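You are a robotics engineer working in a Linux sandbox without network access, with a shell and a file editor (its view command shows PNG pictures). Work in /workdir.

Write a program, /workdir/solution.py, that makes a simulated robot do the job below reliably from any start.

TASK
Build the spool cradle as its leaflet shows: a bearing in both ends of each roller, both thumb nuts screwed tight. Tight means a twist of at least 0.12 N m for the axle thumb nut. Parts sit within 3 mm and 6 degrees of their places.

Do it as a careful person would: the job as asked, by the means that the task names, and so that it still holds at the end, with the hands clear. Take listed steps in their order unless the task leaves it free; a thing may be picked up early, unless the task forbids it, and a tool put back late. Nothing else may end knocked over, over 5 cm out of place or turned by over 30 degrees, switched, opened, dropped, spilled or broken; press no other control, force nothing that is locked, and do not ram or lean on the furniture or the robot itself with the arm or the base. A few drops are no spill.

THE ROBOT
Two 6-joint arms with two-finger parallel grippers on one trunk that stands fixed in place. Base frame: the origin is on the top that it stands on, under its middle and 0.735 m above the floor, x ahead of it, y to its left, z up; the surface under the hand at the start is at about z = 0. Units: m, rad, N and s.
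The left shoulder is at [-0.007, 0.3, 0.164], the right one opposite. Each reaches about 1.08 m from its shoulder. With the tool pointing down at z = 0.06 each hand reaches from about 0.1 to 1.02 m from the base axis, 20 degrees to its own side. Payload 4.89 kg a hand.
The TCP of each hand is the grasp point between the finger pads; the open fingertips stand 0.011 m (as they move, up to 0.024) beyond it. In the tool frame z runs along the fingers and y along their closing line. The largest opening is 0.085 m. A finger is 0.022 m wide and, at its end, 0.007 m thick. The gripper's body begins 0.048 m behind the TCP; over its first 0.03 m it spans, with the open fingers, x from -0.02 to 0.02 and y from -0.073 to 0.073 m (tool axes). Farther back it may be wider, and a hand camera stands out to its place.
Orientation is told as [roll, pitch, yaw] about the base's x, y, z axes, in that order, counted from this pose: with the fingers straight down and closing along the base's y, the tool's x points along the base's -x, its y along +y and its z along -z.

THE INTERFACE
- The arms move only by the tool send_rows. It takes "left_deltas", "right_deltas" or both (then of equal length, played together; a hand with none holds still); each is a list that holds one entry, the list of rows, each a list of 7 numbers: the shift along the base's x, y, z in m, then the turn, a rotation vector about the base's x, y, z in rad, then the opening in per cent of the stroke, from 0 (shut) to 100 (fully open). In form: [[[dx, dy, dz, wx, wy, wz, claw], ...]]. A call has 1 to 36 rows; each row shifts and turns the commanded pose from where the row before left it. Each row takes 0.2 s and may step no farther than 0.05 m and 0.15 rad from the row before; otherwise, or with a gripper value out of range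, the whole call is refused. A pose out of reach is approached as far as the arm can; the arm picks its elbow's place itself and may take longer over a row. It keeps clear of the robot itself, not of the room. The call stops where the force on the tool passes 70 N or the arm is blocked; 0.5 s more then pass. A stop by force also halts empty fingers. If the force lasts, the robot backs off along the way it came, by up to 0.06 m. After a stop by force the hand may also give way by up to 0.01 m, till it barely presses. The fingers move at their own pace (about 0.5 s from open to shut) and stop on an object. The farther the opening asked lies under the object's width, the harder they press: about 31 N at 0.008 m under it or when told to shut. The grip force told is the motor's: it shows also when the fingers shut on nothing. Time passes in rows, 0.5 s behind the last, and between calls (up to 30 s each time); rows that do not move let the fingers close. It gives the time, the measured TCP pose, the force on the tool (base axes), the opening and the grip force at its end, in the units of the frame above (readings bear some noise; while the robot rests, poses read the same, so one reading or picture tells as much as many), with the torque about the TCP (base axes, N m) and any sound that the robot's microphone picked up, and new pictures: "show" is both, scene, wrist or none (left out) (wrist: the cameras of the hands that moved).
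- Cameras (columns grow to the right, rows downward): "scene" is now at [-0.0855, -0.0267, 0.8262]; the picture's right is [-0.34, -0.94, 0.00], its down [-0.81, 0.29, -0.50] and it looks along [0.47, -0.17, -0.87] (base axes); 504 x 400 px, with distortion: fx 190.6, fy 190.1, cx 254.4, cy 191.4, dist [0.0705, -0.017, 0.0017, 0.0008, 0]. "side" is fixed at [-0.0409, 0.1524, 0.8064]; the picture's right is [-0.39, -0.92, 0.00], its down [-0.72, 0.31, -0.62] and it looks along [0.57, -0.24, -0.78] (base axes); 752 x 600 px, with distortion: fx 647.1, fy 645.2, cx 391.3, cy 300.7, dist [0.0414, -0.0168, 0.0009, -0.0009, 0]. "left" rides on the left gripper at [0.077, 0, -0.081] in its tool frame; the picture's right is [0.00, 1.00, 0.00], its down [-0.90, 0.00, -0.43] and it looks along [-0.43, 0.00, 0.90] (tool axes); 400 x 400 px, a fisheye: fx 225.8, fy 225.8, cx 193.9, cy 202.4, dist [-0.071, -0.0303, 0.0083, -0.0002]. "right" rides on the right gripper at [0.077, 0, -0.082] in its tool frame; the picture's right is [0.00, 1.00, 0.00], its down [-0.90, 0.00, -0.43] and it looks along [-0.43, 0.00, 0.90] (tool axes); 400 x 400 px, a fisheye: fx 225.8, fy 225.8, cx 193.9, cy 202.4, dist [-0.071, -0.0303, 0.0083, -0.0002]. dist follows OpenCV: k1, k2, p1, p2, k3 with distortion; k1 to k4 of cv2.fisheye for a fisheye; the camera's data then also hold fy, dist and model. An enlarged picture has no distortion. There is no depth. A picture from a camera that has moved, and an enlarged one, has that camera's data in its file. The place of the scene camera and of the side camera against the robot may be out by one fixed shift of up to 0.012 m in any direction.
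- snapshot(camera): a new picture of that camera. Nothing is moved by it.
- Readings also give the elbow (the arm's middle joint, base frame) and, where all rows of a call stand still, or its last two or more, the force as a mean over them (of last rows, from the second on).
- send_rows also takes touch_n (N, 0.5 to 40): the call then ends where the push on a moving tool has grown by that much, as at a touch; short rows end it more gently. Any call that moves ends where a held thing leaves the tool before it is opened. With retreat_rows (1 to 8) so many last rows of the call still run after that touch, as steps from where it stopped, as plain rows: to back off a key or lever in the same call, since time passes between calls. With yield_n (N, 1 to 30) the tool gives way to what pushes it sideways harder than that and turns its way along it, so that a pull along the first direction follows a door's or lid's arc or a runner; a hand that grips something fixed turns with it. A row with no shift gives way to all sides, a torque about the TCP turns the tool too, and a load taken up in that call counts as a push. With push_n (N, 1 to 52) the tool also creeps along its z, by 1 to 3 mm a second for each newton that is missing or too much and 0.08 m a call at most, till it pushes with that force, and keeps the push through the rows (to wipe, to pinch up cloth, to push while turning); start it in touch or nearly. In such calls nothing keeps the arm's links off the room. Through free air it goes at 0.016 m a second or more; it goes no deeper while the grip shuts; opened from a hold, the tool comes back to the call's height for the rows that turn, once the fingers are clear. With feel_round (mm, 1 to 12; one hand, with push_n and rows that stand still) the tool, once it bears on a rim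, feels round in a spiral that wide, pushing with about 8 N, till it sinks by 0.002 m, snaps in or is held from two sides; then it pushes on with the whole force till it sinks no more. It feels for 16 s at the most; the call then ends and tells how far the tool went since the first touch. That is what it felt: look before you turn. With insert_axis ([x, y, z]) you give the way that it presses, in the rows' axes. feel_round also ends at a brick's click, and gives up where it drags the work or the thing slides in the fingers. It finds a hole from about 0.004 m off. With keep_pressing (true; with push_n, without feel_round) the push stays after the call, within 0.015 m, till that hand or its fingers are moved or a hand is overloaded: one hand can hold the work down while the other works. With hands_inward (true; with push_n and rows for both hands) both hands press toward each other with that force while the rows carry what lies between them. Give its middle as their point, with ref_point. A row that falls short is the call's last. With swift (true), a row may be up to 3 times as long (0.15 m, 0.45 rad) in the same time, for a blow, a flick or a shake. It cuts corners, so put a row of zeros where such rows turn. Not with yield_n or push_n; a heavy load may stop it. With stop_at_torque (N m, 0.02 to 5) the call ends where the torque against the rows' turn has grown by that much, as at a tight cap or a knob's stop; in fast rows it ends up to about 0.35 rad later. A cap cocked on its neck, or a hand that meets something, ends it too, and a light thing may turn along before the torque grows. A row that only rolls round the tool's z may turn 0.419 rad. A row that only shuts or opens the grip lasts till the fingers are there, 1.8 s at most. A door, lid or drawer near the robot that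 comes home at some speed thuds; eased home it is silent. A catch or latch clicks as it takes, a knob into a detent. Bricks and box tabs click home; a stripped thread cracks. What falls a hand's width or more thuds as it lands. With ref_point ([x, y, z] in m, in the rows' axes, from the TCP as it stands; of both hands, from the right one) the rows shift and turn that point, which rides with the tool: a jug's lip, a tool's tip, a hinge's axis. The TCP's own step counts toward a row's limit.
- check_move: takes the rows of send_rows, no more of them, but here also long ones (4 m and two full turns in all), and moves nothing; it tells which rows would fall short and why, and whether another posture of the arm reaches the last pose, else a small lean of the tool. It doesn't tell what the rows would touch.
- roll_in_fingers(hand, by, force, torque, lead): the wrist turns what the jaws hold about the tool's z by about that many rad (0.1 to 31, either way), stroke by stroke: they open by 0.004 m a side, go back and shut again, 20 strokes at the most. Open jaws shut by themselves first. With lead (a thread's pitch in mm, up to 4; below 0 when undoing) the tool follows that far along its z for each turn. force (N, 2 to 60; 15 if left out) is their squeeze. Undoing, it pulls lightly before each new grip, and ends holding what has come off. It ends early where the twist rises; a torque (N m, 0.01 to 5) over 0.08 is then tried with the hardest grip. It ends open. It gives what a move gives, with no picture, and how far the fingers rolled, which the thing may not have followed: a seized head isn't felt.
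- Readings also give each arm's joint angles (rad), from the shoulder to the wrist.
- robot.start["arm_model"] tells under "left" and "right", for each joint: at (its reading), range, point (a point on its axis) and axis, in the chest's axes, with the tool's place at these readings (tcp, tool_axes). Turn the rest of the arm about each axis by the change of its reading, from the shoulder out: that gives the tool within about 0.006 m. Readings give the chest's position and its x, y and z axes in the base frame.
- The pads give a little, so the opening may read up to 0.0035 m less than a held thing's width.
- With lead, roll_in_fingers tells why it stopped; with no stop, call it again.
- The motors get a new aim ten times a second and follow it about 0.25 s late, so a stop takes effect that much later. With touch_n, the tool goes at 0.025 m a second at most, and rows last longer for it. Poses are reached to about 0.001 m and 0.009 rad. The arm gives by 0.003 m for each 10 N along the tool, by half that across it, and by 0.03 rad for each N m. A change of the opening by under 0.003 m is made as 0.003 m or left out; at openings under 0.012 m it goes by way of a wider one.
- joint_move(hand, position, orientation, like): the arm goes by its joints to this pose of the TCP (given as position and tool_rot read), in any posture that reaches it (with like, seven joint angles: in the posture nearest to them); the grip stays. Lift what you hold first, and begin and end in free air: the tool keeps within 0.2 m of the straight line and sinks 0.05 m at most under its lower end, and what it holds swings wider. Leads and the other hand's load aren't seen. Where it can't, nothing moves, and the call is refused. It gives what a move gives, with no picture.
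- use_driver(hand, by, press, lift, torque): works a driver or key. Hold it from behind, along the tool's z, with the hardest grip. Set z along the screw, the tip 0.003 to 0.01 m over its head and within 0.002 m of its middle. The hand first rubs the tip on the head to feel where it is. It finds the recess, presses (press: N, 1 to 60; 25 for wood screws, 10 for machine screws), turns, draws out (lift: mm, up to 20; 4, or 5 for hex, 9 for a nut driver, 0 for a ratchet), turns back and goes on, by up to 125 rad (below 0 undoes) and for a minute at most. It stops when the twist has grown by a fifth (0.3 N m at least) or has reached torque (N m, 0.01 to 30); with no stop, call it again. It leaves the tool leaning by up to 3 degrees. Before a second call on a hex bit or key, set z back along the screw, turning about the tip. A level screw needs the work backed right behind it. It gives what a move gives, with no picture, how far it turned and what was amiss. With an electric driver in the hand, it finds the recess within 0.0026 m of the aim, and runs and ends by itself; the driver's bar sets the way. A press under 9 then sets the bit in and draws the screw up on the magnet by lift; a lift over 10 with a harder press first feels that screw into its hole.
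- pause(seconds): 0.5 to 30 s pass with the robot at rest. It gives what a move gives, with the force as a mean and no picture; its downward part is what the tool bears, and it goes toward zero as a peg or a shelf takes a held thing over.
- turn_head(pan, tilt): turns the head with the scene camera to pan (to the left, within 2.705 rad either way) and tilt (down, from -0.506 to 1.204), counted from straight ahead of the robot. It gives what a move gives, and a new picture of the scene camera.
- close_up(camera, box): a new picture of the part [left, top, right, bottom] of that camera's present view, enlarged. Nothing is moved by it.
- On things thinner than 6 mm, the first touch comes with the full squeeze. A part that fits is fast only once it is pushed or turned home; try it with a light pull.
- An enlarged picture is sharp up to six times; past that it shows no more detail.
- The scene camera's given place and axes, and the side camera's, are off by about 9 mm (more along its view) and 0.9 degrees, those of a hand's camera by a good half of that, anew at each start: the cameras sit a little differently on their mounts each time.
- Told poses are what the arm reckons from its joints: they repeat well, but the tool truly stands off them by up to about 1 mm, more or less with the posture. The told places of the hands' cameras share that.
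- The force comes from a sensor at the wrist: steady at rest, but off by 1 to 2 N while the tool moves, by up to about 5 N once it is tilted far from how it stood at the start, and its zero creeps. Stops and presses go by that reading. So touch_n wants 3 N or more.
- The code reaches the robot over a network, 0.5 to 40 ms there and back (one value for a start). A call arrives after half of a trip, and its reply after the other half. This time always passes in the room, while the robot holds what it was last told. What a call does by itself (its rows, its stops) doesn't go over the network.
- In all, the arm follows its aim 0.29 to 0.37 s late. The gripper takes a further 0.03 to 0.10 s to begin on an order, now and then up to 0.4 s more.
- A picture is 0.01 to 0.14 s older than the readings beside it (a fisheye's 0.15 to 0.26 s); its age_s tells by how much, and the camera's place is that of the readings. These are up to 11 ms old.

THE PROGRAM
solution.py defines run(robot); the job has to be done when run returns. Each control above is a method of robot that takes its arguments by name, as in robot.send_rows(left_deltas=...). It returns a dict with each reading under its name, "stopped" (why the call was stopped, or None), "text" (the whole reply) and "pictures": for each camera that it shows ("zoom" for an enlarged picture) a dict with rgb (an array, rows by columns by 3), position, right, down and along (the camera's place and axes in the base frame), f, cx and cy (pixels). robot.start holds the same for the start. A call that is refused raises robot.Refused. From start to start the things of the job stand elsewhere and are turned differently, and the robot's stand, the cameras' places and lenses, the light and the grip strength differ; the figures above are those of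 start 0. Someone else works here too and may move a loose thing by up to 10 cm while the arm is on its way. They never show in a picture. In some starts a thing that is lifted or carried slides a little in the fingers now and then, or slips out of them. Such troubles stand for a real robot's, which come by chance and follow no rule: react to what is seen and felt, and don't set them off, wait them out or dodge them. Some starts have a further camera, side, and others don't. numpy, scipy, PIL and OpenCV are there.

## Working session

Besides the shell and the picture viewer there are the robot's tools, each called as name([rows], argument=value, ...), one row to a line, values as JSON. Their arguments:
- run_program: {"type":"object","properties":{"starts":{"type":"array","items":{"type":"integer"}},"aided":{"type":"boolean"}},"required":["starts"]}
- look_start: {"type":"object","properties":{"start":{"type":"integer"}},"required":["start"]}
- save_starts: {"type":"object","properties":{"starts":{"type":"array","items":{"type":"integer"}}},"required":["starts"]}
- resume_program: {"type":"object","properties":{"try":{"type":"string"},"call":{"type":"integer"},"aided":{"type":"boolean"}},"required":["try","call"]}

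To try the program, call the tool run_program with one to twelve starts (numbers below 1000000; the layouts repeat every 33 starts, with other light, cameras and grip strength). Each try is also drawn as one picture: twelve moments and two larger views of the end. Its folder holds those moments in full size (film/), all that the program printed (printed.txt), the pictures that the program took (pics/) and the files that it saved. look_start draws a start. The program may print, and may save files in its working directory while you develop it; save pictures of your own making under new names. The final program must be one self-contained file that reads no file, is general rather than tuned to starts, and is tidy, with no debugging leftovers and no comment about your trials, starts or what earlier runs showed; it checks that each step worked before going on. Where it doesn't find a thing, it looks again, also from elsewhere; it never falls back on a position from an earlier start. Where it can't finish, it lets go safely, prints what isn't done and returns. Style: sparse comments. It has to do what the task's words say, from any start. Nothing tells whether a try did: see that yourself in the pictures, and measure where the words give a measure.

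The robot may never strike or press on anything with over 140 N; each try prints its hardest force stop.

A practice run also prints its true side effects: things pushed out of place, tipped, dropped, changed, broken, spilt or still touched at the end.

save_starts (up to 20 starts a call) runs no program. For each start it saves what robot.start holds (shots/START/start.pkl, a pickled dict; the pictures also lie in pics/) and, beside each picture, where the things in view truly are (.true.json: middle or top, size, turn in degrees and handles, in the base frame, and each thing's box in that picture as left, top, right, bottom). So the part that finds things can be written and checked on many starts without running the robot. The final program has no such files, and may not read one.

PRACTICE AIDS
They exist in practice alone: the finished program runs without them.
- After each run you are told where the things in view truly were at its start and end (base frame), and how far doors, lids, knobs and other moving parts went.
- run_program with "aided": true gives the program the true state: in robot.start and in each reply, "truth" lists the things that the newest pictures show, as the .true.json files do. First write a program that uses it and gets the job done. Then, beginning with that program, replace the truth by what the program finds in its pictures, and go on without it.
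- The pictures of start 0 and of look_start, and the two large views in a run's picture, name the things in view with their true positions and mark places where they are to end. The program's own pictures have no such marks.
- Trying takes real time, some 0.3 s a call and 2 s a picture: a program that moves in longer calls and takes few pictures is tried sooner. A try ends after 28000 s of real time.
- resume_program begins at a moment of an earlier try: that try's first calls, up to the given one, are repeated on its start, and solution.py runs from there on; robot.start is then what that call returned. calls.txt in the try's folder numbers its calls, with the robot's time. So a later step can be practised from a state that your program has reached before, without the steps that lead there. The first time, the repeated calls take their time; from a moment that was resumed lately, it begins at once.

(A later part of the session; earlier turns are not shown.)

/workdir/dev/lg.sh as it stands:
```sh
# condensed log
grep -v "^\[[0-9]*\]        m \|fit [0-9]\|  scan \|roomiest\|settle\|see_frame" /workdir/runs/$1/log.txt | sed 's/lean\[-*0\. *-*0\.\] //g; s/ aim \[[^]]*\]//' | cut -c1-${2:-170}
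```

```bash
cd /workdir; sed -n 1,400p dev/p4_job.py
```

```text
# ---------------------------------------------------------------- the job

CLEAR, LIFT = 0.128, 0.025
SURVEY = [mm(x, y, 250) for x, y in ((580, -50), (400, -50), (220, -50), (220, -210), (400, -210), (580, -210))]
MIDDLE, SIDEWAYS = mm(420, -80, 0), -np.pi / 2
LEAD, TURN, TIGHT = 0.00125, 4.6, 0.14
SCOOP, ASIDE = 0.8, mm(0, 7, -7)
GAP, REACH = 0.013, 0.078
TRIES = 12
# With less room than this, the hand is not even tried in a place.
CRAMPED = -0.007
# Solids of a greater radius are broad enough for a part to lie on.
BROAD = 0.0145

# The spot is where the fingertips go.
Stance = namedtuple("Stance", "spot yaw pitch")
# A part out of place: the spot is under its middle, and one that lies has an axis.
Stray = namedtuple("Stray", "kind spot axis")


class Builder:
    def __init__(self, robot):
        self.robot = robot
        self.hand = Hand(robot, "left")
        self.camera = Camera(self.hand)
        self.frame = self.rack = self.edge = self.leaflet = self.earlier = None
        self.loose, self.tried, self.built = [], [], []
        self.held = self.grip = self.begun = None

    # ------------------------------------------------ knowing where things are

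    @property
    def capped(self):
        return any(kind is CHEEK for kind, _ in self.built)

    def on_frame(self, at):
        return self.frame.pos + self.frame.rot.apply(at)

    def cradle(self, frame=None):
        frame = frame or self.frame
        mounted = [Part(kind, frame.pos + frame.rot.apply(at), frame.rot) for kind, at in self.built]
        return [solid for part in [frame] + mounted for solid in solids_of(part)]

    def obstacles(self, but=None):
        parts = [part for part in self.loose + [self.rack] if part and (but is None or apart(part.pos, but) > 0.012)]
        return self.cradle() + [solid for part in parts for solid in solids_of(part)]

    def clearance(self, points, solids):
        """How far points of the hand stay from the things on and around the table."""
        x, y, z = points.T
        gaps = [np.maximum(x - 0.09, 0.04 - y).min(), 0.82 - x[z < 0.2].max(initial=0)]
        for centre, radius, top in solids + TRUNK:
            beside = np.hypot(*(points - centre).T[:2]) - radius
            gaps.append(np.maximum(np.minimum(beside, 3 * beside), z - top).min())
        if self.leaflet:
            x, y, z = self.leaflet[1].inv().apply(points - flat(self.leaflet[0])).T
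            gaps.append(np.maximum(0.8 * (y + LEAFLET_SLOPE * z), abs(x) - LEAFLET_WIDTH / 2).min() - 0.005)
        return min(gaps)

    def roomiest(self, stances, opening, solids, closing=0):
        """Of the stances within reach, the one in which the hand has the most room; and that room."""
        points, best, chosen = np.vstack([skin(opening - way) for way in {0, closing}]), -np.inf, (None, -np.inf)
        for spot, yaw, pitch in stances:
            rot, pivot = Rot.from_rotvec(leaning(yaw, pitch)) * spin(yaw), tips(opening, pitch)
            tcp = spot - rot.apply(pivot)
            if not self.hand.manages(tcp, rot, CLEAR - spot[2]):
                continue
            nearby = [solid for solid in solids if apart(solid[0], spot) < 0.1 + solid[2] * 1.5]
            room = self.clearance(tcp + rot.apply(points), nearby)
            # The hand had best lean with the camera up and away from the leaflet.
            liking = np.sign(pitch) * (0.004 + 0.003 * np.sin(yaw)) if pitch else -0.001 * abs(yaw - SIDEWAYS)
            merit = min(room, 0.015) + liking
            if merit > best:
                best, chosen = merit, (Stance(spot, yaw, pitch), room)
        return chosen

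    def stance_on_frame(self, stances, opening, solids):
        stance = self.roomiest(stances, opening, solids)[0]
        if stance is None:
            raise Mishap("the frame is out of reach")
        return stance

    def scan(self, tries):
        """Views of the whole table, taken from elsewhere once tries have failed."""
        views, shift = [], 0.04 * (tries > 1) * heading(2.0 * tries)
        for pos in SURVEY:
            self.hand.travel(pos + shift, SIDEWAYS, 0)
            views.append(self.unveiled(self.camera.wide()))
        return views

    def survey(self, views):
        """Finds the cradle and whatever may be a part; each of those gets a close look before it is taken."""
        for view in views:
            view.correct(self.camera.mount)
        plan, cheek = Plan(views), None
        edge, foot = plan.bounds()
        self.edge, self.leaflet = edge or self.edge, foot or self.leaflet
        plan.confine(self.edge, self.leaflet)
        if self.capped:
            sparse = CAPPED._replace(points=CAPPED.points[::5], normals=CAPPED.normals[::5], side=ALL)
            found = search(views, [sparse], *self.frame[1:], grid(0.12, 0.005), 0.004, (), np.arange(-0.8, 0.81, 0.1))
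            frame = Part(FRAME, found.pos, found.rot)
            for centre, radius, _ in solids_of(frame):
                plan.claim(centre, radius + 0.002)
        else:
            frame, cheek = plan.plates(self.frame if self.built else None)
        if frame is None or cheek is None and self.earlier is None:
            raise Mishap("the frame and the cheek are not both to be seen")
        self.frame = same_way(frame, self.frame) if self.built else frame
        self.rack = same_way(plan.rack(), self.rack) if self.built else plan.rack()
        stood = [part for part in self.loose if part.kind is BAR and part.pos[2] < 0.002]
        racked = [Part(kind, self.rack.pos + self.rack.rot.apply(at), LEVEL) for kind, at in RACKED if self.rack]
        self.loose = stood + racked + plan.rounds() + [cheek] * bool(cheek)
        return views

    def calibrate(self, tries):
        """Finds the parts, and calibrates the camera on the frame."""
        surveyed, views = self.survey(self.scan(tries)), []
        if self.handiness(self.frame.pos) < 0 and tries < TRIES / 2:
            self.shift_frame(self.handy_place() - self.frame.pos, tries)
            surveyed = self.survey(self.scan(tries))
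            if self.handiness(self.frame.pos) < 0:
                raise Mishap("the frame did not come along")
        for yaw, z, out in ((-3, 0.15, 0.04), (-1, 0.15, 0.04), (1, 0.15, 0.04), (1, 0.26, 0.03), (-1, 0.26, 0.03),
                            (-3, 0.26, 0.03), (-3, 0.2, 0.09), (-3, 0.2, -0.02)):
            self.hand.travel(self.frame.pos + z * UP + out * heading(yaw), yaw)
            views.append(self.camera.look(self.on_frame(bulk(FRAME)), 0.022))
        pos, rot, support = self.camera.calibrate(views, FRAME.shape, *self.frame[1:])
        self.survey(surveyed)
        if support < 0.5 or apart(pos, self.frame.pos) > 0.01 or (rot * self.frame.rot.inv()).magnitude() > 0.2:
            raise Mishap("the camera could not be calibrated on the frame")
        self.frame, self.earlier = Part(FRAME, pos, rot), surveyed

    def look(self, points, margin):
        return self.unveiled(self.camera.look(points, margin))

    def unveiled(self, view):
        """A view without what the fingers and their load hide."""
        hand = self.hand
        half, tip = hand.opening / 2, tip_length(hand.opening)
        for side in (1, -1):
            view.cover(hand.point(box((-0.012, 0.012), (side * half, side * (half + 0.008)), (-tip - 0.001, 0.015))))
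            view.cover(hand.point(box((-0.021, 0.021), (side * (half + 0.002), side * 0.075), (0.025, 0.05))))
        view.cover(hand.point(box((-0.021, 0.021), (-0.075, 0.075), (0.048, 0.06))))
        if self.held:
            view.cover(hand.point(self.held.pos + self.held.rot.apply(1.1 * bulk(self.held.kind))))
        return view

    def see_frame(self, yaw, height):
        """Measures the cradle afresh from above."""
        stand = 0.055 * heading(yaw)
        if self.held and self.held.kind is CHEEK:
            stand += 0.07 * max(heading(yaw + np.pi / 2), heading(yaw - np.pi / 2), key=lambda way: way[1])
        self.hand.travel(self.frame.pos + stand + height * UP, yaw)
        pos, rot, support = self.fit_frame([self.look(self.on_frame(bulk(FRAME)), 0.022)])
        if support < 0.65:
            raise Mishap("the frame is not where it was")
        self.frame = Part(FRAME, pos, rot)

    def fit_frame(self, views):
        outline, turns = [CAPPED if self.capped else OUTLINE], np.arange(-0.4, 0.41, 0.04)
        pos, rot, _ = search(views, outline, *self.frame[1:], grid(0.02, 0.002), 0.002, self.cradle(), turns)
        if self.capped:
            # Until a nut clamps it, the cheek rocks on the spacers.
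            _, y, z = hinge = mm(0, 10, 95)
            ways = np.vstack([LYING, [0, z, -y, 1, 0, 0]])
            pos, rot, support = fit(views, outline, pos, rot, ways, (0.004, 0.003, 0.0015, 0.0007, 0.0005))
            level = spin(swing_twist(rot)[1])
            return Fit(flat(pos + rot.apply(hinge) - level.apply(hinge)), level, support)
        solids = self.cradle(Part(FRAME, pos, rot))
        pos, rot, _ = fit(views, outline, pos, rot, LYING, (0.003, 0.002, 0.001), solids)
        pos, rot, _ = fit(views, FRAME.shape, pos, rot, LYING, (0.001, 0.0007, 0.0005), solids)
        return Fit(pos, rot, fit(views, outline, pos, rot, LYING, (0.0005,), solids).support)

    def see(self, part, reach):
        """Measures a part that stands about where it is thought to."""
        return recognise(self.look(part.pos + part.rot.apply(bulk(part.kind)), reach + 0.003), part, reach)

    def see_held(self):
        """Measures how the part sits in the fingers."""
        hand, (kind, at, turn) = self.hand, self.held
        pos, rot = hand.point(at), hand.rot * turn
        views = [self.camera.look(pos + rot.apply(bulk(kind)), 0.01)]
        # Seen from one side, a shift along the fingers looks much like one across them; the first is the likelier.
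        slides = np.arange(-max(0.014, 0.3 * kind.height), 0.01, 0.0002)
        pos = search(views, kind.shape, pos, rot, hand.rot.apply(slides[:, None] * UP), 0.0004).pos
        if kind is BAR:
            self.held = Part(kind, hand.rot.inv().apply(pos - hand.pos), turn)
            return
        ways = turn.inv().apply([[0, 1, 0], [0, 0, 1], [-kind.height, 0, 0]])
        found = fit(views, kind.shape, pos, rot, np.c_[ways, [ZERO, ZERO, ways[0]]], (0.0008, 0.0004, 0.0003))
        ways = np.eye(6) if kind is CHEEK else LOOSE
        loose = fit(views, kind.shape, *found[:2], ways, (0.002, 0.001, 0.0005, 0.0003))
        if kind is CHEEK or loose.support > found.support + 0.15:
            found = loose
        if found.support < 0.4:
            raise Mishap("the %s does not sit right in the fingers" % kind.name)
        at, turn = hand.rot.inv().apply(found.pos - hand.pos), hand.rot.inv() * found.rot
        lean, yaw = swing_twist(turn)
        top = at + turn.apply(kind.height * UP)
        turn = Rot.from_rotvec([0, lean[1] * (abs(lean[1]) > 0.02), 0]) * spin(yaw)
        self.held = Part(kind, top * [1, kind is CHEEK, 1] - turn.apply(kind.height * UP), turn)

    def inspect(self, part):
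        """Hovers over a part that may be there; gives it as seen, if it is."""
        stance = self.stance_for(part)[0]
        if stance is None:
            return None
        self.hand.travel(at_height(part.pos, CLEAR + tip_length(part.kind.width)), stance.yaw, part.kind.width + 0.012)
        return self.see(part, 0.006)

    def tries_at(self, spot):
        return sum(apart(spot, other) < 0.01 for other in self.tried)

    def muster(self, kind, seat):
        """Tells whether all parts of a kind that are yet to be fitted stand where they can be taken."""
        doubtful = [part for part in self.loose if part.kind is kind and self.tries_at(part.pos) < 3]
        seen = list(filter(None, map(self.inspect, doubtful)))
        due = sum(other is kind for other, _ in STEPS[len(self.built):])
        if len(seen) < due and kind is not CHEEK:
            self.begun = self.feel_seat(kind, seat)
        self.loose = seen + [part for part in self.loose if part.kind is not kind]
        return len(seen) >= due or self.begun is not None

    def feel_seat(self, kind, seat):
        """How high a part sits that has dropped onto its own place, if one has."""
        hand, gap = self.hand, 0.011
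        least = AXLE_TOP - 0.004 if kind in (BEARING, NUT) else seat[2] + kind.height - 0.003
        self.see_frame(SIDEWAYS, CLEAR + 0.025)
        hand.go(at_height(self.on_frame(seat), CLEAR), opening=gap, pivot=tips(gap), rest=2)
        top = hand.lower(least - 0.002, 4, tips(gap))
        self.rise()
        return top - kind.height if top > least else None

    def cheek_on_top(self, seat):
        """Tells whether the cheek has dropped onto the cradle: into its place, or to be taken from there."""
        cheek = self.inspect(Part(CHEEK, self.on_frame(seat), self.frame.rot))
        if cheek and np.linalg.norm(cheek.pos - self.on_frame(seat)) < 0.005:
            self.begun = seat[2]
        elif cheek:
            self.loose.insert(0, cheek)
        return cheek is not None

    def suspects(self, kind, views, known):
        """Places on the table, or on top of the cradle, where a round part may have fallen; the clearest first."""
        summit, places = max([0] + [top for _, radius, top in self.cradle() if radius > BROAD]), []
        levels = [(summit + kind.height, kind)] if summit > 0.05 > kind.height else []
        if kind is BAR:
            # It may also have landed on its end.
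            levels.append((0.045, kind._replace(height=kind.width)))
        for height, looks in levels + [(0.02, kind), (0.007, kind)]:
            for view, (centre, radius, top) in product(views, known):
                if top > 0.05 > height:
                    view.cover(flat(centre) + bulk(Kind("", 2 * radius + 0.004, top + 0.002, 0, [])))
            plan = Plan(views, height)
            plan.confine(self.edge, self.leaflet)
            if height > 0.05:
                plan.open &= np.linalg.norm((plan.points - self.frame.pos)[..., :2], axis=-1) < 0.07
            for centre, radius, top in known:
                if top > summit if height > 0.05 else top > 0.009 or radius < BROAD:
                    plan.claim(centre, radius + 0.002)
            places += plan.patches(looks, self.earlier)
        chosen = []
        for contrast, place in sorted(places, key=lambda place: -place[0]):
            if contrast > 0.02 and all(np.linalg.norm(place - other) > 0.018 for _, other in chosen):
                chosen.append((contrast, place))
        return chosen

    def stray(self, kind, views):
        """Looks closely at each suspect place; gives the best match that is not a part known to be there."""
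        known = self.cradle() + [solid for part in self.loose if part.kind in (kind, NUT) for solid in solids_of(part)]
        floors, best, found = [solid for solid in self.obstacles() if solid[1] > BROAD], 0.6, None
        for contrast, place in self.suspects(kind, views, known):
            floor = max([0] + [top for centre, radius, top in floors
                               if apart(centre, place) < radius and top < place[2] + 0.002])
            stray, match = self.see_stray(kind, at_height(place, floor))
            merit = match + min(contrast, 0.2) - 0.1 * self.tries_at(stray.spot)
            girth = kind.width if stray.axis is None else min(kind.width, kind.height)
            taken = any(apart(centre, stray.spot) < radius + 0.4 * girth
                        for centre, radius, top in known if top > floor + 0.006 + 0.01 * (radius > BROAD))
            if merit > best and not taken and (stray.axis is None or floor < 0.05):
                best, found = merit, stray
            if best > 1:
                break
        return found

    def see_stray(self, kind, spot):
        """Looks at a spot from straight above; gives the stray that matches best, and how well."""
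        yaw = SIDEWAYS if spot[1] > -0.08 else -SIDEWAYS
        self.hand.travel(at_height(spot, CLEAR + 0.025) + 0.077 * heading(yaw), yaw, 0.06)
        size, reach = max(kind.width, kind.height), 0.008 + 0.3 * kind.width
        step = min(0.06 * kind.width, 0.11 * kind.height)
        view = self.look([spot, spot + kind.width * UP], size / 2 + reach + 0.005)
        shifts = grid(reach, step)
        upright, lying = (search([view], [silhouette(kind, lies)], spot, LEVEL, shifts, 1.3 * step, (), turns)
                          for lies, turns in ((False, [0]), (True, np.arange(0, np.pi, 3 * step / size))))
        if kind is BAR:
            # From straight above, any small ring passes for a bar on its end.
            seen = upright.support > 0.5 and self.inspect(Part(kind, upright.pos, LEVEL))
        else:
            seen = kind is not ROLLER and recognise(view, Part(kind, spot, LEVEL), reach)
        if seen:
            return Stray(kind, seen.pos, None), 1.1
        if kind is not BAR and upright.support > min(lying.support, 0.85):
            return Stray(kind, upright.pos, None), upright.support
        return Stray(kind, lying.pos, swing_twist(lying.rot)[1]), lying.support

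    # ------------------------------------------------ handling

    def holding(self):
        return self.held is not None and self.hand.opening > 0.7 * self.grip

    def grasp(self, part, width):
        hand = self.hand
        hand.move(opening=0, rest=2)
        if not -0.0036 < hand.opening - width < 0.0045:
            hand.move(opening=width + 0.008, rest=2)
            raise Mishap("the fingers missed the %s" % part.kind.name)
        at, turn = hand.rot.inv().apply(part.pos - hand.pos), hand.rot.inv() * part.rot
        at[1] = -turn.apply(part.kind.height / 2 * UP)[1]
        self.held, self.grip = Part(part.kind, at, turn), width

    def let_go(self):
        self.hand.ease()
        self.hand.move(opening=self.grip + 0.008, rest=2)
        self.held = None

    def underside(self):
        """Points around the fingertips and their load, in the hand's axes."""
        load = [self.held.pos + self.held.rot.apply(bulk(self.held.kind))] if self.held else []
        return np.vstack([tips(self.hand.opening, 1), tips(self.hand.opening, -1), *load])

    def rise(self, clear=CLEAR):
        """Lifts the fingers and their load to this height."""
        self.hand.climb(clear - self.hand.aim_rot.apply(self.underside())[:, 2].min(), step=0.02)

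    def carry(self, pos, yaw):
        """Takes the held part towards a place, low over the table for as long as nothing is in the way."""
        hand, droop = self.hand, 0.15 * self.held.kind.height
        hand.climb(hand.aim[2] + LIFT + droop, step=0.02)
        points = np.vstack([skin(hand.opening), self.underside() - droop * UP])
        solids = [(centre, radius + 0.008, top) for centre, radius, top in self.obstacles()]
        poses = [(hand.aim + share * flat(pos - hand.aim), hand.yaw + share * (yaw - hand.yaw))
                 for share in np.linspace(0, 1, 60)]
        free = list(takewhile(lambda pose: self.clearance(pose[0] + spin(pose[1]).apply(points), solids) > 0.008,
                              poses))
        if len(free) > 5:
            hand.go(*free[-1], rest=1)

    def square(self, rot, point, spare=-0.1):
        """The yaws at which the fingers close along the y axis of something that is turned so."""
        low, high = self.hand.yaws(point)[[0, -1]] + [spare, -spare]
        return [yaw for yaw in swing_twist(rot)[1] + np.pi * np.arange(-2, 3) if low < yaw < high]

    def stance_for(self, part):
        """How to take a part, and whether it can be fitted from that hold."""
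        kind, pos, rot = part
        spot, solids = at_height(pos, max(pos[2] + kind.hold, 0.0015)), self.obstacles(but=pos)
        yaws = fitting = self.hand.yaws(pos)
        shifts = [0]
        if kind is CHEEK:
            yaws, shifts = self.square(rot, pos), [0, 0.025, -0.025, 0.048, -0.048]
            turn, ends = swing_twist(self.frame.rot * rot.inv())[1], self.square(self.frame.rot, self.frame.pos)
            fitting = [yaw for yaw in yaws if any(abs(wrap(yaw + turn - end)) < 1 for end in ends)]
        plain, room = self.roomiest([(spot, yaw, 0) for yaw in fitting], kind.width + 0.012, solids)
        if room < 0.001:
            stances = [(spot + rot.apply([shift, 0, 0]), yaw, pitch)
                       for pitch, shift, yaw in product((0, 0.35, 0.6, -0.35), shifts, yaws)]
            awkward, more = self.roomiest(stances, kind.width + 0.012, solids)
            if more > room + 0.002:
                return awkward, False
        return plain, True

    def reach(self, stance, width, spare=0.012):
        """Lowers the fingers into a stance until they touch; gives by how much they fall short."""
        hand, (spot, yaw, pitch) = self.hand, stance
        pivot = tips(width, pitch)
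        hand.go(hand.inward(spot, CLEAR - pivot[2]), yaw, ZERO, opening=width + spare, rest=1 * (not pitch))
        if pitch:
            hand.go(at_height(spot, CLEAR), lean=leaning(yaw, pitch), pivot=pivot, rest=1)
        return hand.lower(spot[2], 5, pivot) - spot[2]

    def pick(self, kind):
        """Takes a part; tells whether it can be fitted from that hold."""
        parts = [part for part in self.loose if part.kind is kind]
        for part in sorted(parts, key=lambda part: self.tries_at(part.pos)):
            self.tried.append(part.pos)
            seen = self.inspect(part)
            if seen:
                break
        else:
            raise Mishap("no %s is to be seen" % kind.name)
        stance, plain = self.stance_for(seen)
        if stance is None:
            raise Mishap("the %s is out of reach" % kind.name)
        if self.reach(stance, kind.width) > 0.002:
            raise Mishap("the fingers met something beside the %s" % kind.name)
        near = self.see(seen, 0.004)
        if near is None:
            raise Mishap("the %s is not between the fingers" % kind.name)
```

```bash
cd /workdir; sed -n 401,800p dev/p4_job.py
```

```text
        self.hand.settle(stance.spot + flat(near.pos - seen.pos), pivot=tips(kind.width, stance.pitch))
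        self.grasp(near, kind.width)
        self.loose = [other for other in self.loose if other is not part]
        for view in self.earlier:
            view.cover(near.pos + near.rot.apply(1.1 * bulk(kind)))
        return plain

    def retrieve(self, stray):
        """Takes a stray by touch; one that lies is best scooped up with the hand leaning along it."""
        hand, (kind, spot, axis), solids = self.hand, stray, self.obstacles(but=stray.spot)
        if axis is None:
            tip = spot + max(kind.hold, 0.0015) * UP
            ways = (([0], [0]), ([0], ASIDE), ([0.35, 0.6, 0.8, -0.35, -0.6], [0]))
            holds = [(kind.width, [(tip + shift * heading(yaw), yaw, pitch)
                                   for pitch, shift, yaw in product(*way, hand.yaws(spot))]) for way in ways]
        else:
            tip = spot + max(kind.width / 2 - 0.009, 0.0015) * UP
            shifts = {BAR.name: mm(9, 23, 36, -9, -23), ROLLER.name: mm(12, 0, -7)}.get(kind.name, ASIDE)
            holds = [(waist(kind), [(tip + shift * heading(yaw), yaw, pitch)
                                    for shift, yaw in product(shifts, self.square(spin(axis), spot, 0.5 * pitch))])
                     for pitch in (SCOOP, 0, 0.4)]
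            if kind is not BAR:
                holds.append((kind.height, [(tip, yaw, 0) for yaw in self.square(spin(axis + np.pi / 2), spot)]))
        choices = [(width, *self.roomiest(stances, width + 0.012, solids, 0.012)) for width, stances in holds]
        width, stance, room = max(choices, key=lambda choice: min(choice[2], 0.001))
        self.tried.append(spot)
        low = spot[2] < 0.02 and (axis is not None or kind.height < kind.width)
        if low and (room < CRAMPED or self.tries_at(spot) % 2 == 0):
            return self.drag(stray)
        if room < CRAMPED:
            raise Mishap("there is no room to take the fallen %s" % kind.name)
        short = self.reach(stance, width)
        if short > kind.width / 2 + 0.008:
            raise Mishap("the fingers met something over the fallen %s" % kind.name)
        if short > 0.0005:
            hand.go(hand.pos + 0.001 * UP)
        if axis is None:
            self.grasp(Part(kind, spot, LEVEL), width)
        else:
            rot = spin(axis if width == kind.height else stance.yaw) * Rot.from_rotvec([0, np.pi / 2, 0])
            self.grasp(Part(kind, spot + kind.width / 2 * UP - rot.apply(kind.height / 2 * UP), rot), width)

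    def drag(self, stray):
        """Draws a stray towards more room with the shut fingertips on its top; across its axis, it rolls."""
        hand, (kind, spot, axis) = self.hand, stray
        top = spot + (kind.height if axis is None else kind.width) * UP
        solids = [solid for solid in self.obstacles(but=spot) if solid[2] > spot[2] + 0.003]

        def freedom(move):
            rooms = [self.clearance(spot + share * move[0][None], solids) for share in (0.25, 0.5, 1, 1.4)]
            return np.minimum(rooms, 0.04).sum() - 0.2 * apart(spot + move[0], MIDDLE)

        slides = heading(np.arange(12) * np.pi / 6 if axis is None else axis + np.array([0, np.pi]))
        moves = [((0.04 + 0.6 * kind.height) * slide, False) for slide in slides]
        moves += [(0.028 * np.cross(UP, slide), True) for slide in slides if axis is not None]
        for way, rolls in sorted(moves, key=freedom, reverse=True)[:3]:
            shifts = [0.4 * kind.width * way / np.linalg.norm(way)] if axis is None else 0.3 * kind.height * slides
            stances = [(top + shift, yaw, pitch) for pitch, shift, yaw in product(
                [0] if rolls else [0, 0.5, -0.5], [ZERO, *shifts], hand.yaws(spot))]
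            passed = [(centre - share * way, radius, height) for centre, radius, height in solids if height > top[2]
                      for share in np.linspace(0, 1, 7)]
            stance, room = self.roomiest(stances, 0, passed)
            if room > CRAMPED:
                break
        if room < CRAMPED or self.reach(stance._replace(spot=stance.spot + 0.015 * UP), 0, 0) > 0.002:
            raise Mishap("there is no room to move the fallen %s" % kind.name)
        pivot = tips(0, stance.pitch)
        for share in np.arange(4) / 4:
            hand.go(stance.spot + share * way + 0.015 * UP, pivot=pivot)
            if not spot[2] + 0.004 < hand.lower(spot[2] + 0.003, 4, pivot) < top[2] + 0.012:
                break
            hand.bear(5)
            hand.move(hand.aim + way / (2 if rolls else 4), step=0.004, rest=2, touch_n=15)
            hand.climb(hand.aim[2] + 0.01, step=0.004)
        self.rise()

    def free_spot(self):
        """Where the table is freest, not far from the hand."""
        shunned = self.obstacles() + [(spot, 0.01, 0) for spot in self.tried]

        def freedom(spot):
            room = min(0.09, *(apart(spot, centre) - radius - 0.4 * top for centre, radius, top in shunned))
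            return room - 0.03 * apart(spot, self.hand.pos)

        return max(np.vstack(lattice(np.arange(220, 561, 20), np.arange(-160, 21, 20))), key=freedom)

    def put_down(self):
        """Stands a held part on the table; if the hold does not allow it, lays it to be scooped up."""
        if not self.held:
            return
        hand, (kind, at, turn), solids, spot = self.hand, self.held, self.obstacles(), self.free_spot()
        middle, axis = at + turn.apply(kind.height / 2 * UP), turn.apply(UP)
        stands = axis[2] > np.cos(SCOOP + 0.1)
        # A low part tips the rest of the way by itself, before the camera nears the table.
        pitch = max(-np.arctan2(axis[0], axis[2]), -0.5 if kind.height < 0.02 else -1) if stands else np.arcsin(axis[2])
        pitch *= abs(pitch) > 0.1
        tilt = Rot.from_rotvec([0, pitch, 0])
        down = at_height(spot, -tilt.apply(self.underside() - middle)[:, 2].min())
        tip = tilt.apply(tips(self.grip, pitch) - middle)
        yaws = [SIDEWAYS] if kind is CHEEK else hand.yaws(spot)[2:-2]
        stances = [(down + spin(yaw).apply(tip), yaw, pitch) if stands else (spot, yaw, SCOOP) for yaw in yaws]
        yaw = (self.roomiest(stances, self.grip + 0.008, solids)[0] or Stance(spot, SIDEWAYS, pitch)).yaw
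        if not stands:
            yaw = SIDEWAYS + wrap(2 * (yaw - np.arctan2(axis[1], axis[0]) - SIDEWAYS)) / 2
        self.rise()
        hand.go(at_height(spot, CLEAR + max(kind.height / 2, 0.015)), yaw, ZERO, pivot=middle)
        hand.go(None, lean=spin(yaw).apply(tilt.as_rotvec()), pivot=middle, rest=2)
        if hand.lower(down[2] - 0.006, 4, middle) > down[2] + 0.025:
            self.tried.append(spot)
            raise Mishap("the %s met something on its way down" % kind.name)
        self.let_go()
        if stands:
            self.loose.insert(0, Part(kind, spot, spin(swing_twist(hand.rot * turn)[1])))
        self.rise()

    def handiness(self, pos):
        """By how much the frame, standing here, would be clear of the robot and well within the arm's reach."""
        axles = pos + self.frame.rot.apply(AXLES)
        return min(pos[0] - 0.24, *(0.4 * (self.hand.ceiling(axle) - 0.22) for axle in axles))

    def handy_place(self):
        """A free place near the frame where it can be worked on."""
        others = [solid for part in self.loose + [self.rack] if part for solid in solids_of(part)]
        sole = np.array([flat(centre) for centre, radius, _ in solids_of(self.frame) if radius > BROAD])
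        tall = [solid for solid in others if solid[2] > LIFT]
        padded = [(centre, radius + 0.015 + 0.3 * top, 1.0) for centre, radius, top in others]

        def merit(place):
            way = np.array([sole + share * (place - self.frame.pos) for share in np.linspace(0.2, 1, 9)])
            rooms = [self.clearance(way[-1], padded) - 0.03, 3 * (self.clearance(np.vstack(way), tall) - 0.025),
                     9 * (self.handiness(place) - 0.015)]
            return np.minimum(rooms, 0).sum() - 0.2 * apart(place, self.frame.pos)

        return max(np.vstack(lattice(np.arange(250, 621, 15), np.arange(-200, -19, 15))), key=merit)

    def shift_frame(self, shift, tries):
        """Carries the bare frame by an axle."""
        hand = self.hand
        axle = min(map(self.on_frame, AXLES), key=lambda axle: apart(axle, MIDDLE))
        # The camera is not yet calibrated; an axle that the fingers miss is tried from another side.
        yaws = [yaw for yaw in hand.yaws(axle) if abs(np.cos(yaw - 1.2 * tries)) > 0.7]
        solids = [solid for solid in self.obstacles() if apart(solid[0], axle) > 0.003]
        for pitch in (0, 0.35, 0.6):
            stance, room = self.roomiest([(axle + (AXLE_TOP - 0.018) * UP, yaw, pitch) for yaw in yaws], 0.04, solids)
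            if room > 0:
                break
        if room < 0 or self.reach(stance, 0.007, 0.033) > 0.002:
            raise Mishap("the frame cannot be taken by its axle")
        hand.move(opening=0, rest=2)
        if hand.opening > 0.003:
            level = hand.pos[2]
            if hand.move(hand.aim + LIFT * UP, step=0.01):
                hand.move(hand.aim + shift, step=0.01, touch_n=10)
            hand.lower(level - 0.002, 5)
        hand.move(opening=0.04, rest=2)
        self.rise()

    # ------------------------------------------------ fitting

    def offer(self, kind, seat, entry):
        """Fetches a part and brings it just over its place."""
        fresh = not self.held
        if fresh and not self.pick(kind):
            self.put_down()
            if not self.pick(kind):
                raise Mishap("there is no room to take the %s" % kind.name)
        hand, (kind, at, turn) = self.hand, self.held
        spot = self.on_frame(seat)
        if kind is CHEEK:
            yaw = min(self.square(self.frame.rot, spot),
                      key=lambda yaw: (spin(yaw) * turn * self.frame.rot.inv()).magnitude())
        else:
            end = (entry - 0.008 if kind in (BEARING, NUT) else spot[2]) + kind.hold
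            solids = [solid for solid in self.obstacles() if apart(solid[0], spot) > 0.003]
            stances = [(at_height(spot, end), yaw, 0) for yaw in hand.yaws(spot)]
            yaw = self.stance_on_frame(stances, kind.width + 0.008, solids).yaw
        if fresh:
            self.carry(spot, yaw)
        height = CLEAR + max(-at[2], tip_length(kind.width))
        self.see_frame(yaw, height)
        hand.travel(at_height(self.on_frame(seat), height), yaw)
        if not self.holding():
            raise Mishap("the %s has slipped out of the fingers" % kind.name)
        self.see_held()
        lean, twist = swing_twist(self.held.rot)
        if kind is CHEEK:
            yaw += wrap(swing_twist(self.frame.rot)[1] - twist - yaw)
        over = entry + (0.012 if kind is BAR else 0.005)
        hand.settle(at_height(self.on_frame(seat), over), yaw, -spin(yaw).apply(lean), self.held.pos)

    def feed(self, end, force, past):
        """Lowers the held part towards an end, trying round about until it gets past a height; gives where it stops."""
        hand, (kind, at, _) = self.hand, self.held
        over = hand.point(at)
        for offset in [None, *0.0016 * heading(np.array([0, 3, 1, 4, 2, 5]) * np.pi / 3)]:
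            if offset is not None:
                hand.go(at_height(hand.aimed(at), over[2]), pivot=at)
                hand.go(over + offset, pivot=at, rest=2)
            reached = hand.lower(end, force, at)
            if not self.holding():
                raise Mishap("the %s has slipped out of the fingers" % kind.name)
            if reached < past:
                return reached
        raise Mishap("the %s does not go in" % kind.name)

    def set_in(self, kind, seat):
        entry, reached, self.begun = SOCKET_TOP if kind is BAR else AXLE_TOP, self.begun, None
        if reached is None:
            self.offer(kind, seat, entry)
            reached = self.feed(seat[2] - 0.004, 8, entry - 0.007)
        if not -0.003 < reached - seat[2] < (0.005 if kind is BAR else 0.003):
            raise Mishap("the %s did not go into its place" % kind.name)
        if self.held:
            self.let_go()

    def push(self, seat, pitch):
        """Pushes a bearing down its axle with the fingertips, aimed afresh since a push off its middle jams it."""
        hand, pivot, top = self.hand, tips(GAP, pitch), seat[2] + BEARING.height
        self.rise()
        self.see_frame(hand.yaw, CLEAR + 0.025)
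        spot, yaw = at_height(self.on_frame(seat), top if pitch else max(top, REACH)), hand.yaw
        if pitch:
            solids = [solid for solid in self.obstacles() if apart(solid[0], spot) > 0.003 and solid[2] > 0.012]
            stances = [(spot, yaw, way * pitch) for yaw in hand.yaws(spot) for way in (1, -1)]
            _, yaw, pitch = self.stance_on_frame(stances, GAP, solids)
            pivot = tips(GAP, pitch)
        hand.go(at_height(spot, CLEAR), yaw, opening=GAP, pivot=tips(GAP))
        hand.settle(at_height(spot, CLEAR), yaw, leaning(yaw, pitch), pivot)
        if hand.lower(spot[2] - 0.004, 5, pivot) < max(self.begun - 0.005, top - 0.0025):
            self.begun = None
            raise Mishap("the bearing is not on the axle")
        reached = hand.press(spot, pivot, home=spot[2] == top) - BEARING.height
        self.begun = max(reached, seat[2])
        if abs(reached + BEARING.height - spot[2]) > (0.0025 if spot[2] == top else 0.005):
            raise Mishap("the bearing did not go down its axle")

    def push_on(self, seat):
        """Starts a bearing on the axle and pushes it home; the fingers reach its foot only by leaning."""
        if self.begun is None:
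            self.offer(BEARING, seat, AXLE_TOP)
            self.begun = self.feed(AXLE_TOP - 0.012, 13, AXLE_TOP - 0.001)
            self.let_go()
        if max(self.begun, seat[2]) > REACH - 0.003:
            self.push(seat, 0)
        if seat[2] < REACH - 0.003:
            self.push(seat, 0.6)

    def screw_on(self, seat):
        """Screws a nut down stroke by stroke; the push that goes with each holds the light cradle fast."""
        hand, wide, pivot = self.hand, NUT.width + 0.012, tips(NUT.width)
        if self.begun is None:
            self.offer(NUT, seat, AXLE_TOP)
            self.begun = self.feed(AXLE_TOP - 0.007, 5, AXLE_TOP - 0.0012)
            spot = at_height(hand.point(self.held.pos), seat[2] + 0.0065)
        else:
            self.see_frame(hand.yaw, CLEAR + 0.025)
            spot = self.on_frame(seat) + 0.0065 * UP
            hand.go(at_height(spot, CLEAR), opening=wide, pivot=pivot, rest=2)
        low, high = hand.yaws(spot)[[0, -1]]
        unloaded, twists = [], [0]
        for _ in range(16):
            if not self.held:
                hand.go(at_height(spot, max(hand.aimed(pivot)[2], spot[2])), high, ZERO, pivot=pivot)
                hand.settle(spot, pivot=pivot)
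                unloaded.append(hand.torque[2])
                begun, self.begun = self.begun, None
                self.grasp(Part(NUT, hand.point(pivot) - 0.0065 * UP, LEVEL), NUT.width)
                self.begun = begun
            seated, began = twists[-1] > 0.1, hand.yaw
            if not seated:
                hand.bear(4 if self.begun > AXLE_TOP - 0.005 else 14)
                seated = not hand.move(yaw=max(began - TURN, low), stop_at_torque=0.08)
                self.begun -= (began - hand.yaw) * LEAD / (2 * np.pi)
            if seated and unloaded and self.begun < seat[2] + 0.003:
                twists.append(self.tighten(np.mean(unloaded), seat[2] + 0.0015))
            hand.ease()
            hand.move(opening=wide, rest=2)
            self.held = None
            if twists[-1] > TIGHT + 0.04 or min(twists[-2:]) > TIGHT:
                break
        else:
            raise Mishap("the thumb nut does not get tight")
        self.rise(seat[2] + NUT.height + 0.012)
        hand.go(None, opening=0.016, rest=2)
        if abs(hand.lower(seat[2] + NUT.height - 0.003, 4, tips(0.016)) - seat[2] - NUT.height) > 0.0025:
            raise Mishap("the thumb nut does not sit on the cheek")

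    def tighten(self, unloaded, floor):
        """Twists a seated nut in small steps while the fingertips stay over a floor; gives the twist that it bore."""
        hand, twists = self.hand, [0, 0, 0]
        hand.bear(24)
        while np.mean(twists[-3:]) < TIGHT + 0.07 and len(twists) < 12 and hand.move(yaw=hand.yaw - 0.05, rest=2):
            if hand.point(tips(NUT.width))[2] < floor:
                break
            twists.append(hand.torque[2] - unloaded)
        return np.convolve(twists, np.ones(3) / 3).max()

    def mount(self, kind, seat):
        if kind is BEARING:
            self.push_on(seat)
        elif kind is NUT:
            self.screw_on(seat)
        else:
            self.set_in(kind, seat)
        self.built.append((kind, seat))
        self.begun, self.tried = None, []
        self.rise()

    def withdraw(self):
        """Comes away from whatever went wrong."""
        self.hand.accept()
        if self.held and not self.holding():
            # It may have landed upright under the hand.
            below = Part(self.held.kind, flat(self.hand.point(self.held.pos)), LEVEL)
            self.loose += [below] * (apart(below.pos, self.frame.pos) > 0.04)
            self.held = None
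        elif self.held and self.begun is not None:
            self.let_go()
        self.rise()

    def recover(self, kind, seat, failures):
        """Gets ready for another try at a step: finds things again and picks up what has fallen."""
        self.withdraw()
        if (failures == 1 if self.held else kind is CHEEK and self.cheek_on_top(seat)):
            return
        for _ in range(3):
            self.put_down()
            views = self.survey(self.scan(failures - 1))
            if self.begun is not None or self.muster(kind, seat) or kind is CHEEK:
                return
            if failures % 3 == 0 and any(part.kind is kind for part in self.loose):
                return
            stray = self.stray(kind, views)
            if stray is None:
                return
            self.retrieve(stray)
        self.put_down()

    def persist(self, action):
        for failures in range(TRIES):
            try:
                return action(failures)
            except (Mishap, self.robot.Refused):
                if failures == TRIES - 1:
                    raise

    def advance(self, failures):
        step = STEPS[len(self.built)]
        if failures:
            self.recover(*step, failures)
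        self.mount(*step)

    def start(self):
        """Puts the other arm out of the way and gets to know the table."""
        other = Hand(self.robot, "right")
        other.go(at_height(other.pos, 0.42))
        other.go(mm(480, -140, 860), lean=np.array([0, -1.3, 0]))
        self.persist(self.calibrate)

    def build(self):
        self.start()
        while len(self.built) < len(STEPS):
            self.persist(self.advance)

    def let_be(self, failures):
        self.withdraw()
        self.put_down()
        self.rise(0.22)

    def finish(self):
        self.persist(self.let_be)


def run(robot):
    builder = Builder(robot)
    for stage in (builder.build, builder.finish):
        try:
            stage()
        except Exception as why:
            print("Stopped:", why)
    left = [kind.name for kind, _ in STEPS[len(builder.built):]]
    print("Not fitted: " + ", ".join(left) if left else "The spool cradle is built.")
```

```bash
cd /workdir; cat dev/p9_debug.py; cat dev/f.sh dev/dr.sh dev/rep.sh; ls runs | tail -12
```

```text
# ======== debugging
import pickle, sys, traceback, functools
np.set_printoptions(precision=1, suppress=True, linewidth=200)
LOG = open('log.txt', 'w'); REC = []; STATE = {'calls': 0, 'truth': {}}
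def log(*a): print('[%d]' % STATE['calls'], *a, file=LOG, flush=True)
def short(v):
    if isinstance(v, Kind): return v.name
    if isinstance(v, (Part, Fit, Stray)): return '(' + ' '.join(short(x) for x in v) + ')'
    if isinstance(v, Rot): l, y = swing_twist(v); return 'lean%s yaw%.1f' % (np.degrees(l[:2]), np.degrees(y))
    if isinstance(v, np.ndarray): return str(v * 1e3) if v.size < 9 else '..'
    if isinstance(v, float): return '%.4f' % v
    if isinstance(v, (list, tuple)): return '[' + ', '.join(short(x) for x in v) + ']' if len(v) < 5 else '[%d]' % len(v)
    return str(v)[:60]
def traced(owner, name, after=None, enter=False):
    f = getattr(owner, name)
    @functools.wraps(f)
    def g(self, *a, **k):
        if enter: log('>>', name, *map(short, a))
        r = f(self, *a, **k)
        if not enter or after: log('  ', name, *map(short, a), '->', short(r), after(self) if after else '')
        return r
    setattr(owner, name, g)
_fit = fit
def fit(views, shape, pos, rot, free, *a, **k):
    r = _fit(views, shape, pos, rot, free, *a, **k)
    who = sys._getframe(1).f_code.co_name
    v = views[0]
    if who != 'calibrate':
        h = STATE['builder'].hand
        log('     fit', len(REC), who, 'moved', (r.pos - pos) * 1e3, np.degrees((r.rot * rot.inv()).as_rotvec()), 'support %.2f' % r.support, ('hand %s z %.1f' % (h.rot.inv().apply(r.pos - h.pos) * 1e3, r.pos[2] * 1e3), [(t['centre'], t['tilt']) for t in STATE.get('last', []) if np.linalg.norm(t['centre'] - r.pos - [0, 0, t['size'][2] / 2]) < 0.012]) if who == 'see_held' else '')
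        REC.append(dict(who=who, view=(v.picture, v.tcp, v.told, v.bearing, STATE['builder'].camera.mount), shape=[tuple(e) for e in shape], before=(pos, rot), after=tuple(r), solids=a[1] if len(a) > 1 else k.get('solids', ()), call=STATE['calls'], free=np.packbits(v.free), hand=(STATE['builder'].hand.pos, STATE['builder'].hand.rot)))
    return r
hs = lambda h: 'pos %s aim %s F %s open %.1f %s' % (h.pos * 1e3, h.aim * 1e3, h.force, h.opening * 1e3, (h.stopped or '')[:14])
for n in ('lower', 'press', 'settle'): traced(Hand, n, hs)
for n, after in (('tighten', None), ('muster', None), ('feel_seat', None), ('cheek_on_top', None), ('suspects', None), ('carry', lambda b: hs(b.hand)), ('see_stray', None), ('stray', None), ('grasp', lambda b: 'open %.1f' % (b.hand.opening * 1e3)), ('see_held', lambda b: short(b.held) + ' open %.1f' % (b.hand.opening * 1e3)), ('see_frame', lambda b: short(b.frame)),
                 ('survey', lambda b: short(b.frame) + short(b.rack) + ' '.join('%s%s' % (p.kind.name, p.pos[:2] * 1e3) for p in b.loose if p.pos[2] < 0.002))):
    if hasattr(Builder, n): traced(Builder, n, after)
_room = Builder.roomiest
def roomiest(self, *a):
    r = _room(self, *a); log('   roomiest', short(r[0]) if r[0] else None, 'room %.1f' % (r[1] * 1e3)); return r
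Builder.roomiest = roomiest
for n in ('mount', 'recover', 'put_down', 'retrieve', 'drag', 'shift_frame'):
    if hasattr(Builder, n): traced(Builder, n, enter=True)
_move = Hand.move
def move(self, *a, **k):
    r = _move(self, *a, **k)
    if sys._getframe(1).f_code.co_name in ('press', 'screw_on', 'bear', 'tighten', 'drag', 'shift_frame'): log('       m', k, hs(self), 'T', self.torque * 1e3, 'yaw %.2f' % swing_twist(self.rot)[1], 'sq %.1f' % STATE.get('sq', 0))
    return r
Hand.move = move
traced(Camera, 'calibrate', lambda c: c.mount * 1e3)
def truths(kind=''): return ' '.join('%s%s/%d' % (t['name'].split()[-1], (np.array(t['centre']) * 1e3).astype(int), t['tilt']) for t in STATE['truth'].values() if kind in t['name'] and (kind or 0.1 < t['centre'][0] < 0.8) and (not kind or 'rack' not in t['name']))
_scan = Builder.scan
def scan(self, *a):
    STATE['truth'] = {}
    r = _scan(self, *a)
    if self.built or STATE['calls'] > 20: log('   TRUTH', truths(STEPS[len(self.built)][0].name), '|', truths())
    REC.append(dict(who='survey', views=[(v.picture, v.tcp, v.told, v.bearing, self.camera.mount) for v in r], truth=dict(STATE['truth']), built=len(self.built), held=self.held and self.held.kind.name, call=STATE['calls']))
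    log('   scan', len(REC) - 1)
    return r
Builder.scan = scan
_cal = Camera.calibrate
def calibrate(self, views, shape, pos, rot):
    REC.append(dict(who='cal', views=[(v.picture, v.tcp, v.told, v.bearing, self.mount) for v in views], before=(pos, rot)))
    return _cal(self, views, shape, pos, rot)
Camera.calibrate = calibrate
_init = Builder.__init__
def init(self, robot): STATE['builder'] = self; _init(self, robot)
Builder.__init__ = init
import io, os
KINDS = {k.name: k for k in (FRAME, RACK, BAR, BEARING, ROLLER, SPACER, CHEEK, NUT)}
View.__getstate__ = lambda v: {k: x for k, x in v.__dict__.items() if k != 'rgb'}
def _set(v, d): v.__dict__.update(d); v.rgb = v.picture['rgb'].astype(np.float32)
View.__setstate__ = _set
class Pk(pickle.Pickler):
    def persistent_id(self, o):
        if isinstance(o, Kind): return ('kind', o.name)
        if isinstance(o, Spy): return ('robot',)
        if isinstance(o, type) and o.__name__ in ('Part', 'Hand', 'Camera', 'Builder', 'Fit', 'View', 'Edge'): return ('class', o.__name__)
class Unpk(pickle.Unpickler):
    def persistent_load(self, p): return KINDS[p[1]] if p[0] == 'kind' else STATE['robot'] if p[0] == 'robot' else globals()[p[1]]
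_mount = Builder.mount
def mount(self, *a):
    if not self.held: Pk(open('state_%d.pkl' % STATE['calls'], 'wb')).dump(self.__dict__)
    return _mount(self, *a)
Builder.mount = mount
INJECT = 0
LIMIT = None
_adv = Builder.advance
def advance(self, f):
    if LIMIT and len(self.built) >= LIMIT: raise KeyError('limit')
    return _adv(self, f or STATE.pop('force', 0))
Builder.advance = advance
RESUME = None
AT = 0
if RESUME:
    def init(self, robot):
        STATE['builder'] = self; STATE['calls'] = RESUME[1]
        self.begun = self.edge = self.grip = None; self.__dict__.update(Unpk(open('/workdir/runs/%s/state_%d.pkl' % RESUME, 'rb')).load())
        if AT: self.hand.read(robot.start); self.hand.accept(); self.hand.claw = self.hand.opening; STATE['calls'] = AT; STATE['force'] = 2
    Builder.__init__ = init; Builder.start = lambda self: None
_mi = Mishap.__init__
def mi(self, *a): log('!!', *a, hs(STATE['builder'].hand)); _mi(self, *a)
Mishap.__init__ = mi
class Spy:
    def __init__(self, robot): self._r = robot
    def __getattr__(self, n):
        f = getattr(self._r, n)
        if n in ('start', 'Refused'): return f
        def g(**k):
            b = STATE.get('builder')
            if INJECT and n == 'send_rows' and b and b.held and b.begun is None and 'touch_n' not in k and len(b.built) not in STATE.setdefault('dropped', {}):
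                rng = STATE.setdefault('rng', np.random.default_rng(int(b.frame.pos[0] * 1e6)))
                left = STATE.setdefault('fuse%d' % len(b.built), [int(rng.integers(1, 22)) if rng.random() < INJECT else 10 ** 6])
                rows = k['left_deltas'][0]
                if left[0] < len(rows):
                    cut = [list(x) for x in rows[:left[0] + 2]]
                    for x in cut[left[0]:]: x[6] = 100 * (b.grip + 0.008) / STROKE
                    cut = cut + [[0] * 6 + [cut[-1][6]]] * 1
                    f(left_deltas=[cut[:36]]); r = f(left_deltas=[[[0.0] * 7] * 2]); STATE['calls'] += 2
                    STATE['dropped'][len(b.built)] = 1
                    log('## DROP', b.held.kind.name, np.array(r['left_position']) * 1e3, 'open', r['left_opening'])
                    r['stopped'] = 'injected'
                    return r
                left[0] -= len(rows)
            r = f(**k); STATE['calls'] += 1
            for t in r.get('truth', []): STATE['truth'][(t['name'], tuple(t['centre']))] = t
            STATE['last'] = r.get('truth', []); STATE['sq'] = r.get('left_gripper_force', 0)
            extra = [l for l in r['text'].split('\n') if not l.startswith(('left', 'right', 'chest', 'head', 'time'))]
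            if n in ('roll_in_fingers', 'pause') or (n == 'send_rows' and any('as much as was asked' not in l for l in extra)): log('     @', n, {a: b for a, b in k.items() if 'deltas' not in a}, extra, r['left_position'], r['left_ft_force'], r['left_wrist_torque'], r['left_opening'])
            return r
        return g
SCATTER = 0
SHORT = 0
if SHORT:
    Hand.ceiling = lambda self, point, rot=LEVEL: np.sqrt(max(SHORT ** 2 - self.stretch(flat(point), rot)[0] ** 2, 0)) - self.stretch(flat(point), rot)[1]
def scatter(robot):
    b = Builder(robot); b.start(); rng = np.random.default_rng(int(b.frame.pos[0] * 1e6))
    ey = b.edge[0][1] if b.edge else 0.08
    zones = [((112, 135), (-200, 40)), ((112, 135), (-200, 40)), ((122, 170), (1e3 * ey - 55, 1e3 * ey - 25)), ((125, 190), (-280, -220)), ((540, 680), (-280, -150)), ((600, 680), (1e3 * ey - 70, 1e3 * ey - 30))]
    def place(zone, size, solids):
        for _ in range(400):
            p = mm(rng.uniform(*zone[0]), rng.uniform(*zone[1]), 0)
            if b.hand.ceiling(p) > 0.165 and b.clearance(p[None], [(c, r, 1) for c, r, t in solids]) > size + 0.012: return p
    order = list(rng.permutation(len(zones)))
    if SCATTER == 2:
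        for z in order:
            (x0, x1), (y0, y1) = zones[z]
            p = place(((x0 + 10, x1 + 10), (y0 - 25 * (y0 > 0) + 25 * (y0 < -250), y1 - 35 * (y0 > 0))), 0.055, [s for part in b.loose + [b.rack] for s in solids_of(part)])
            if p is None: continue
            sole = np.array([flat(c) for c, r, _ in solids_of(b.frame) if r > BROAD])
            way = np.vstack([sole + s * (p - b.frame.pos) for s in np.linspace(0.1, 1, 30)])
            if b.clearance(way, [s for part in b.loose for s in solids_of(part) if s[2] > LIFT]) < 0.025: continue
            log('## SCATTER frame', p * 1e3); b.shift_frame(p - b.frame.pos, 0); order.remove(z); b.survey(b.scan(0)); break
    for kind, z in zip([[ROLLER, SPACER, NUT, CHEEK, SPACER, ROLLER][k] for k in rng.permutation(6)[:4]], order):
        zone = zones[z]
        if kind is CHEEK and zone[1][0] > 0: continue
        p = place(zone, 0.06 if kind is CHEEK else kind.width / 2, b.obstacles())
        if p is None: continue
        try:
            b.pick(kind); b.free_spot = lambda: p; b.put_down(); b.loose.append(b.loose.pop(0)); log('## SCATTER', kind.name, p * 1e3)
        except Mishap:
            b.__dict__.pop('free_spot', None); b.let_be(0); break
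    b.rise(0.25); b.hand.travel(mm(470, 35, 290), 0.0, 0.085); log('## SCATTERED')
    r = robot.send_rows(left_deltas=[[[0.0] * 6 + [100]]], show='both')
    start = dict(robot.start); start.update({k: v for k, v in r.items() if k != 'pictures'}); start['pictures'] = dict(start['pictures'], **r['pictures'])
    robot.__dict__['start'] = start
    Builder.start = lambda self: self.persist(self.calibrate)
_run = run
def run(robot):
    STATE['robot'] = Spy(robot)
    if SCATTER: scatter(STATE['robot'])
    try: _run(STATE['robot'])
    except KeyError as e: log('LIMIT', e, traceback.format_exc()[-300:] if 'limit' not in str(e) else '')
    except Exception: log(traceback.format_exc()); print(traceback.format_exc()[-600:])
    STATE['truth'] = {}; STATE['robot'].snapshot(camera='scene'); log('END', truths())
    for r in REC:
        for v in r.get('views', [r.get('view')]):
            v[0].pop('truth', None)
            if v[0]['rgb'].ndim == 3: v[0]['rgb'] = cv2.imencode('.jpg', v[0]['rgb'], [cv2.IMWRITE_JPEG_QUALITY, 97]) [1].ravel()
    pickle.dump(REC, open('rec.pkl', 'wb'))
# sh dev/f.sh RUN FROM TO [WIDTH]
grep -v "fit [0-9]\|  scan \|settle\|        m " /workdir/runs/$1/log.txt | awk -F'[][]' -v a=$2 -v b=$3 '$2>=a && $2<=b' | sed "s/lean\[-*0\. *-*0\.\] //g; s/ aim \[[^]]*\]//; s/ | .*//; s/  */ /g" | cut -c1-${4:-150}
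# drops and what came of them
sh /workdir/dev/lg.sh $1 300 | grep "DROP\|!!\|TRUTH\| stray \|>> put_down\|>> drag\|heard\|Error" | grep -v "injected" | sed 's/ | .*//; s/ pos \[/ [/; s/ F \[.*//; s/ stray [a-z ]*\[6\] ->/ stray/; s/ open 0.0//; s/bearing\[/[/g; s/  */ /g; s/the hand did not get through//; s/(left hand)//' | cut -c1-${2:-110}
# mishaps of runs with this prefix
for d in /workdir/runs/$1*; do echo "== $(basename $d): mounts $(grep -c '>> mount' $d/log.txt) lowers $(grep -c ' lower ' $d/log.txt)"; grep '!!\|Traceback\|Error\|heard' $d/log.txt | cut -c1-${2:-150}; done
066_start17
066_start19
066_start21
067_start47
068_start47
068_start48
069_start231
069_start234
069_start235
069_start236
069_start239
069_start240
```

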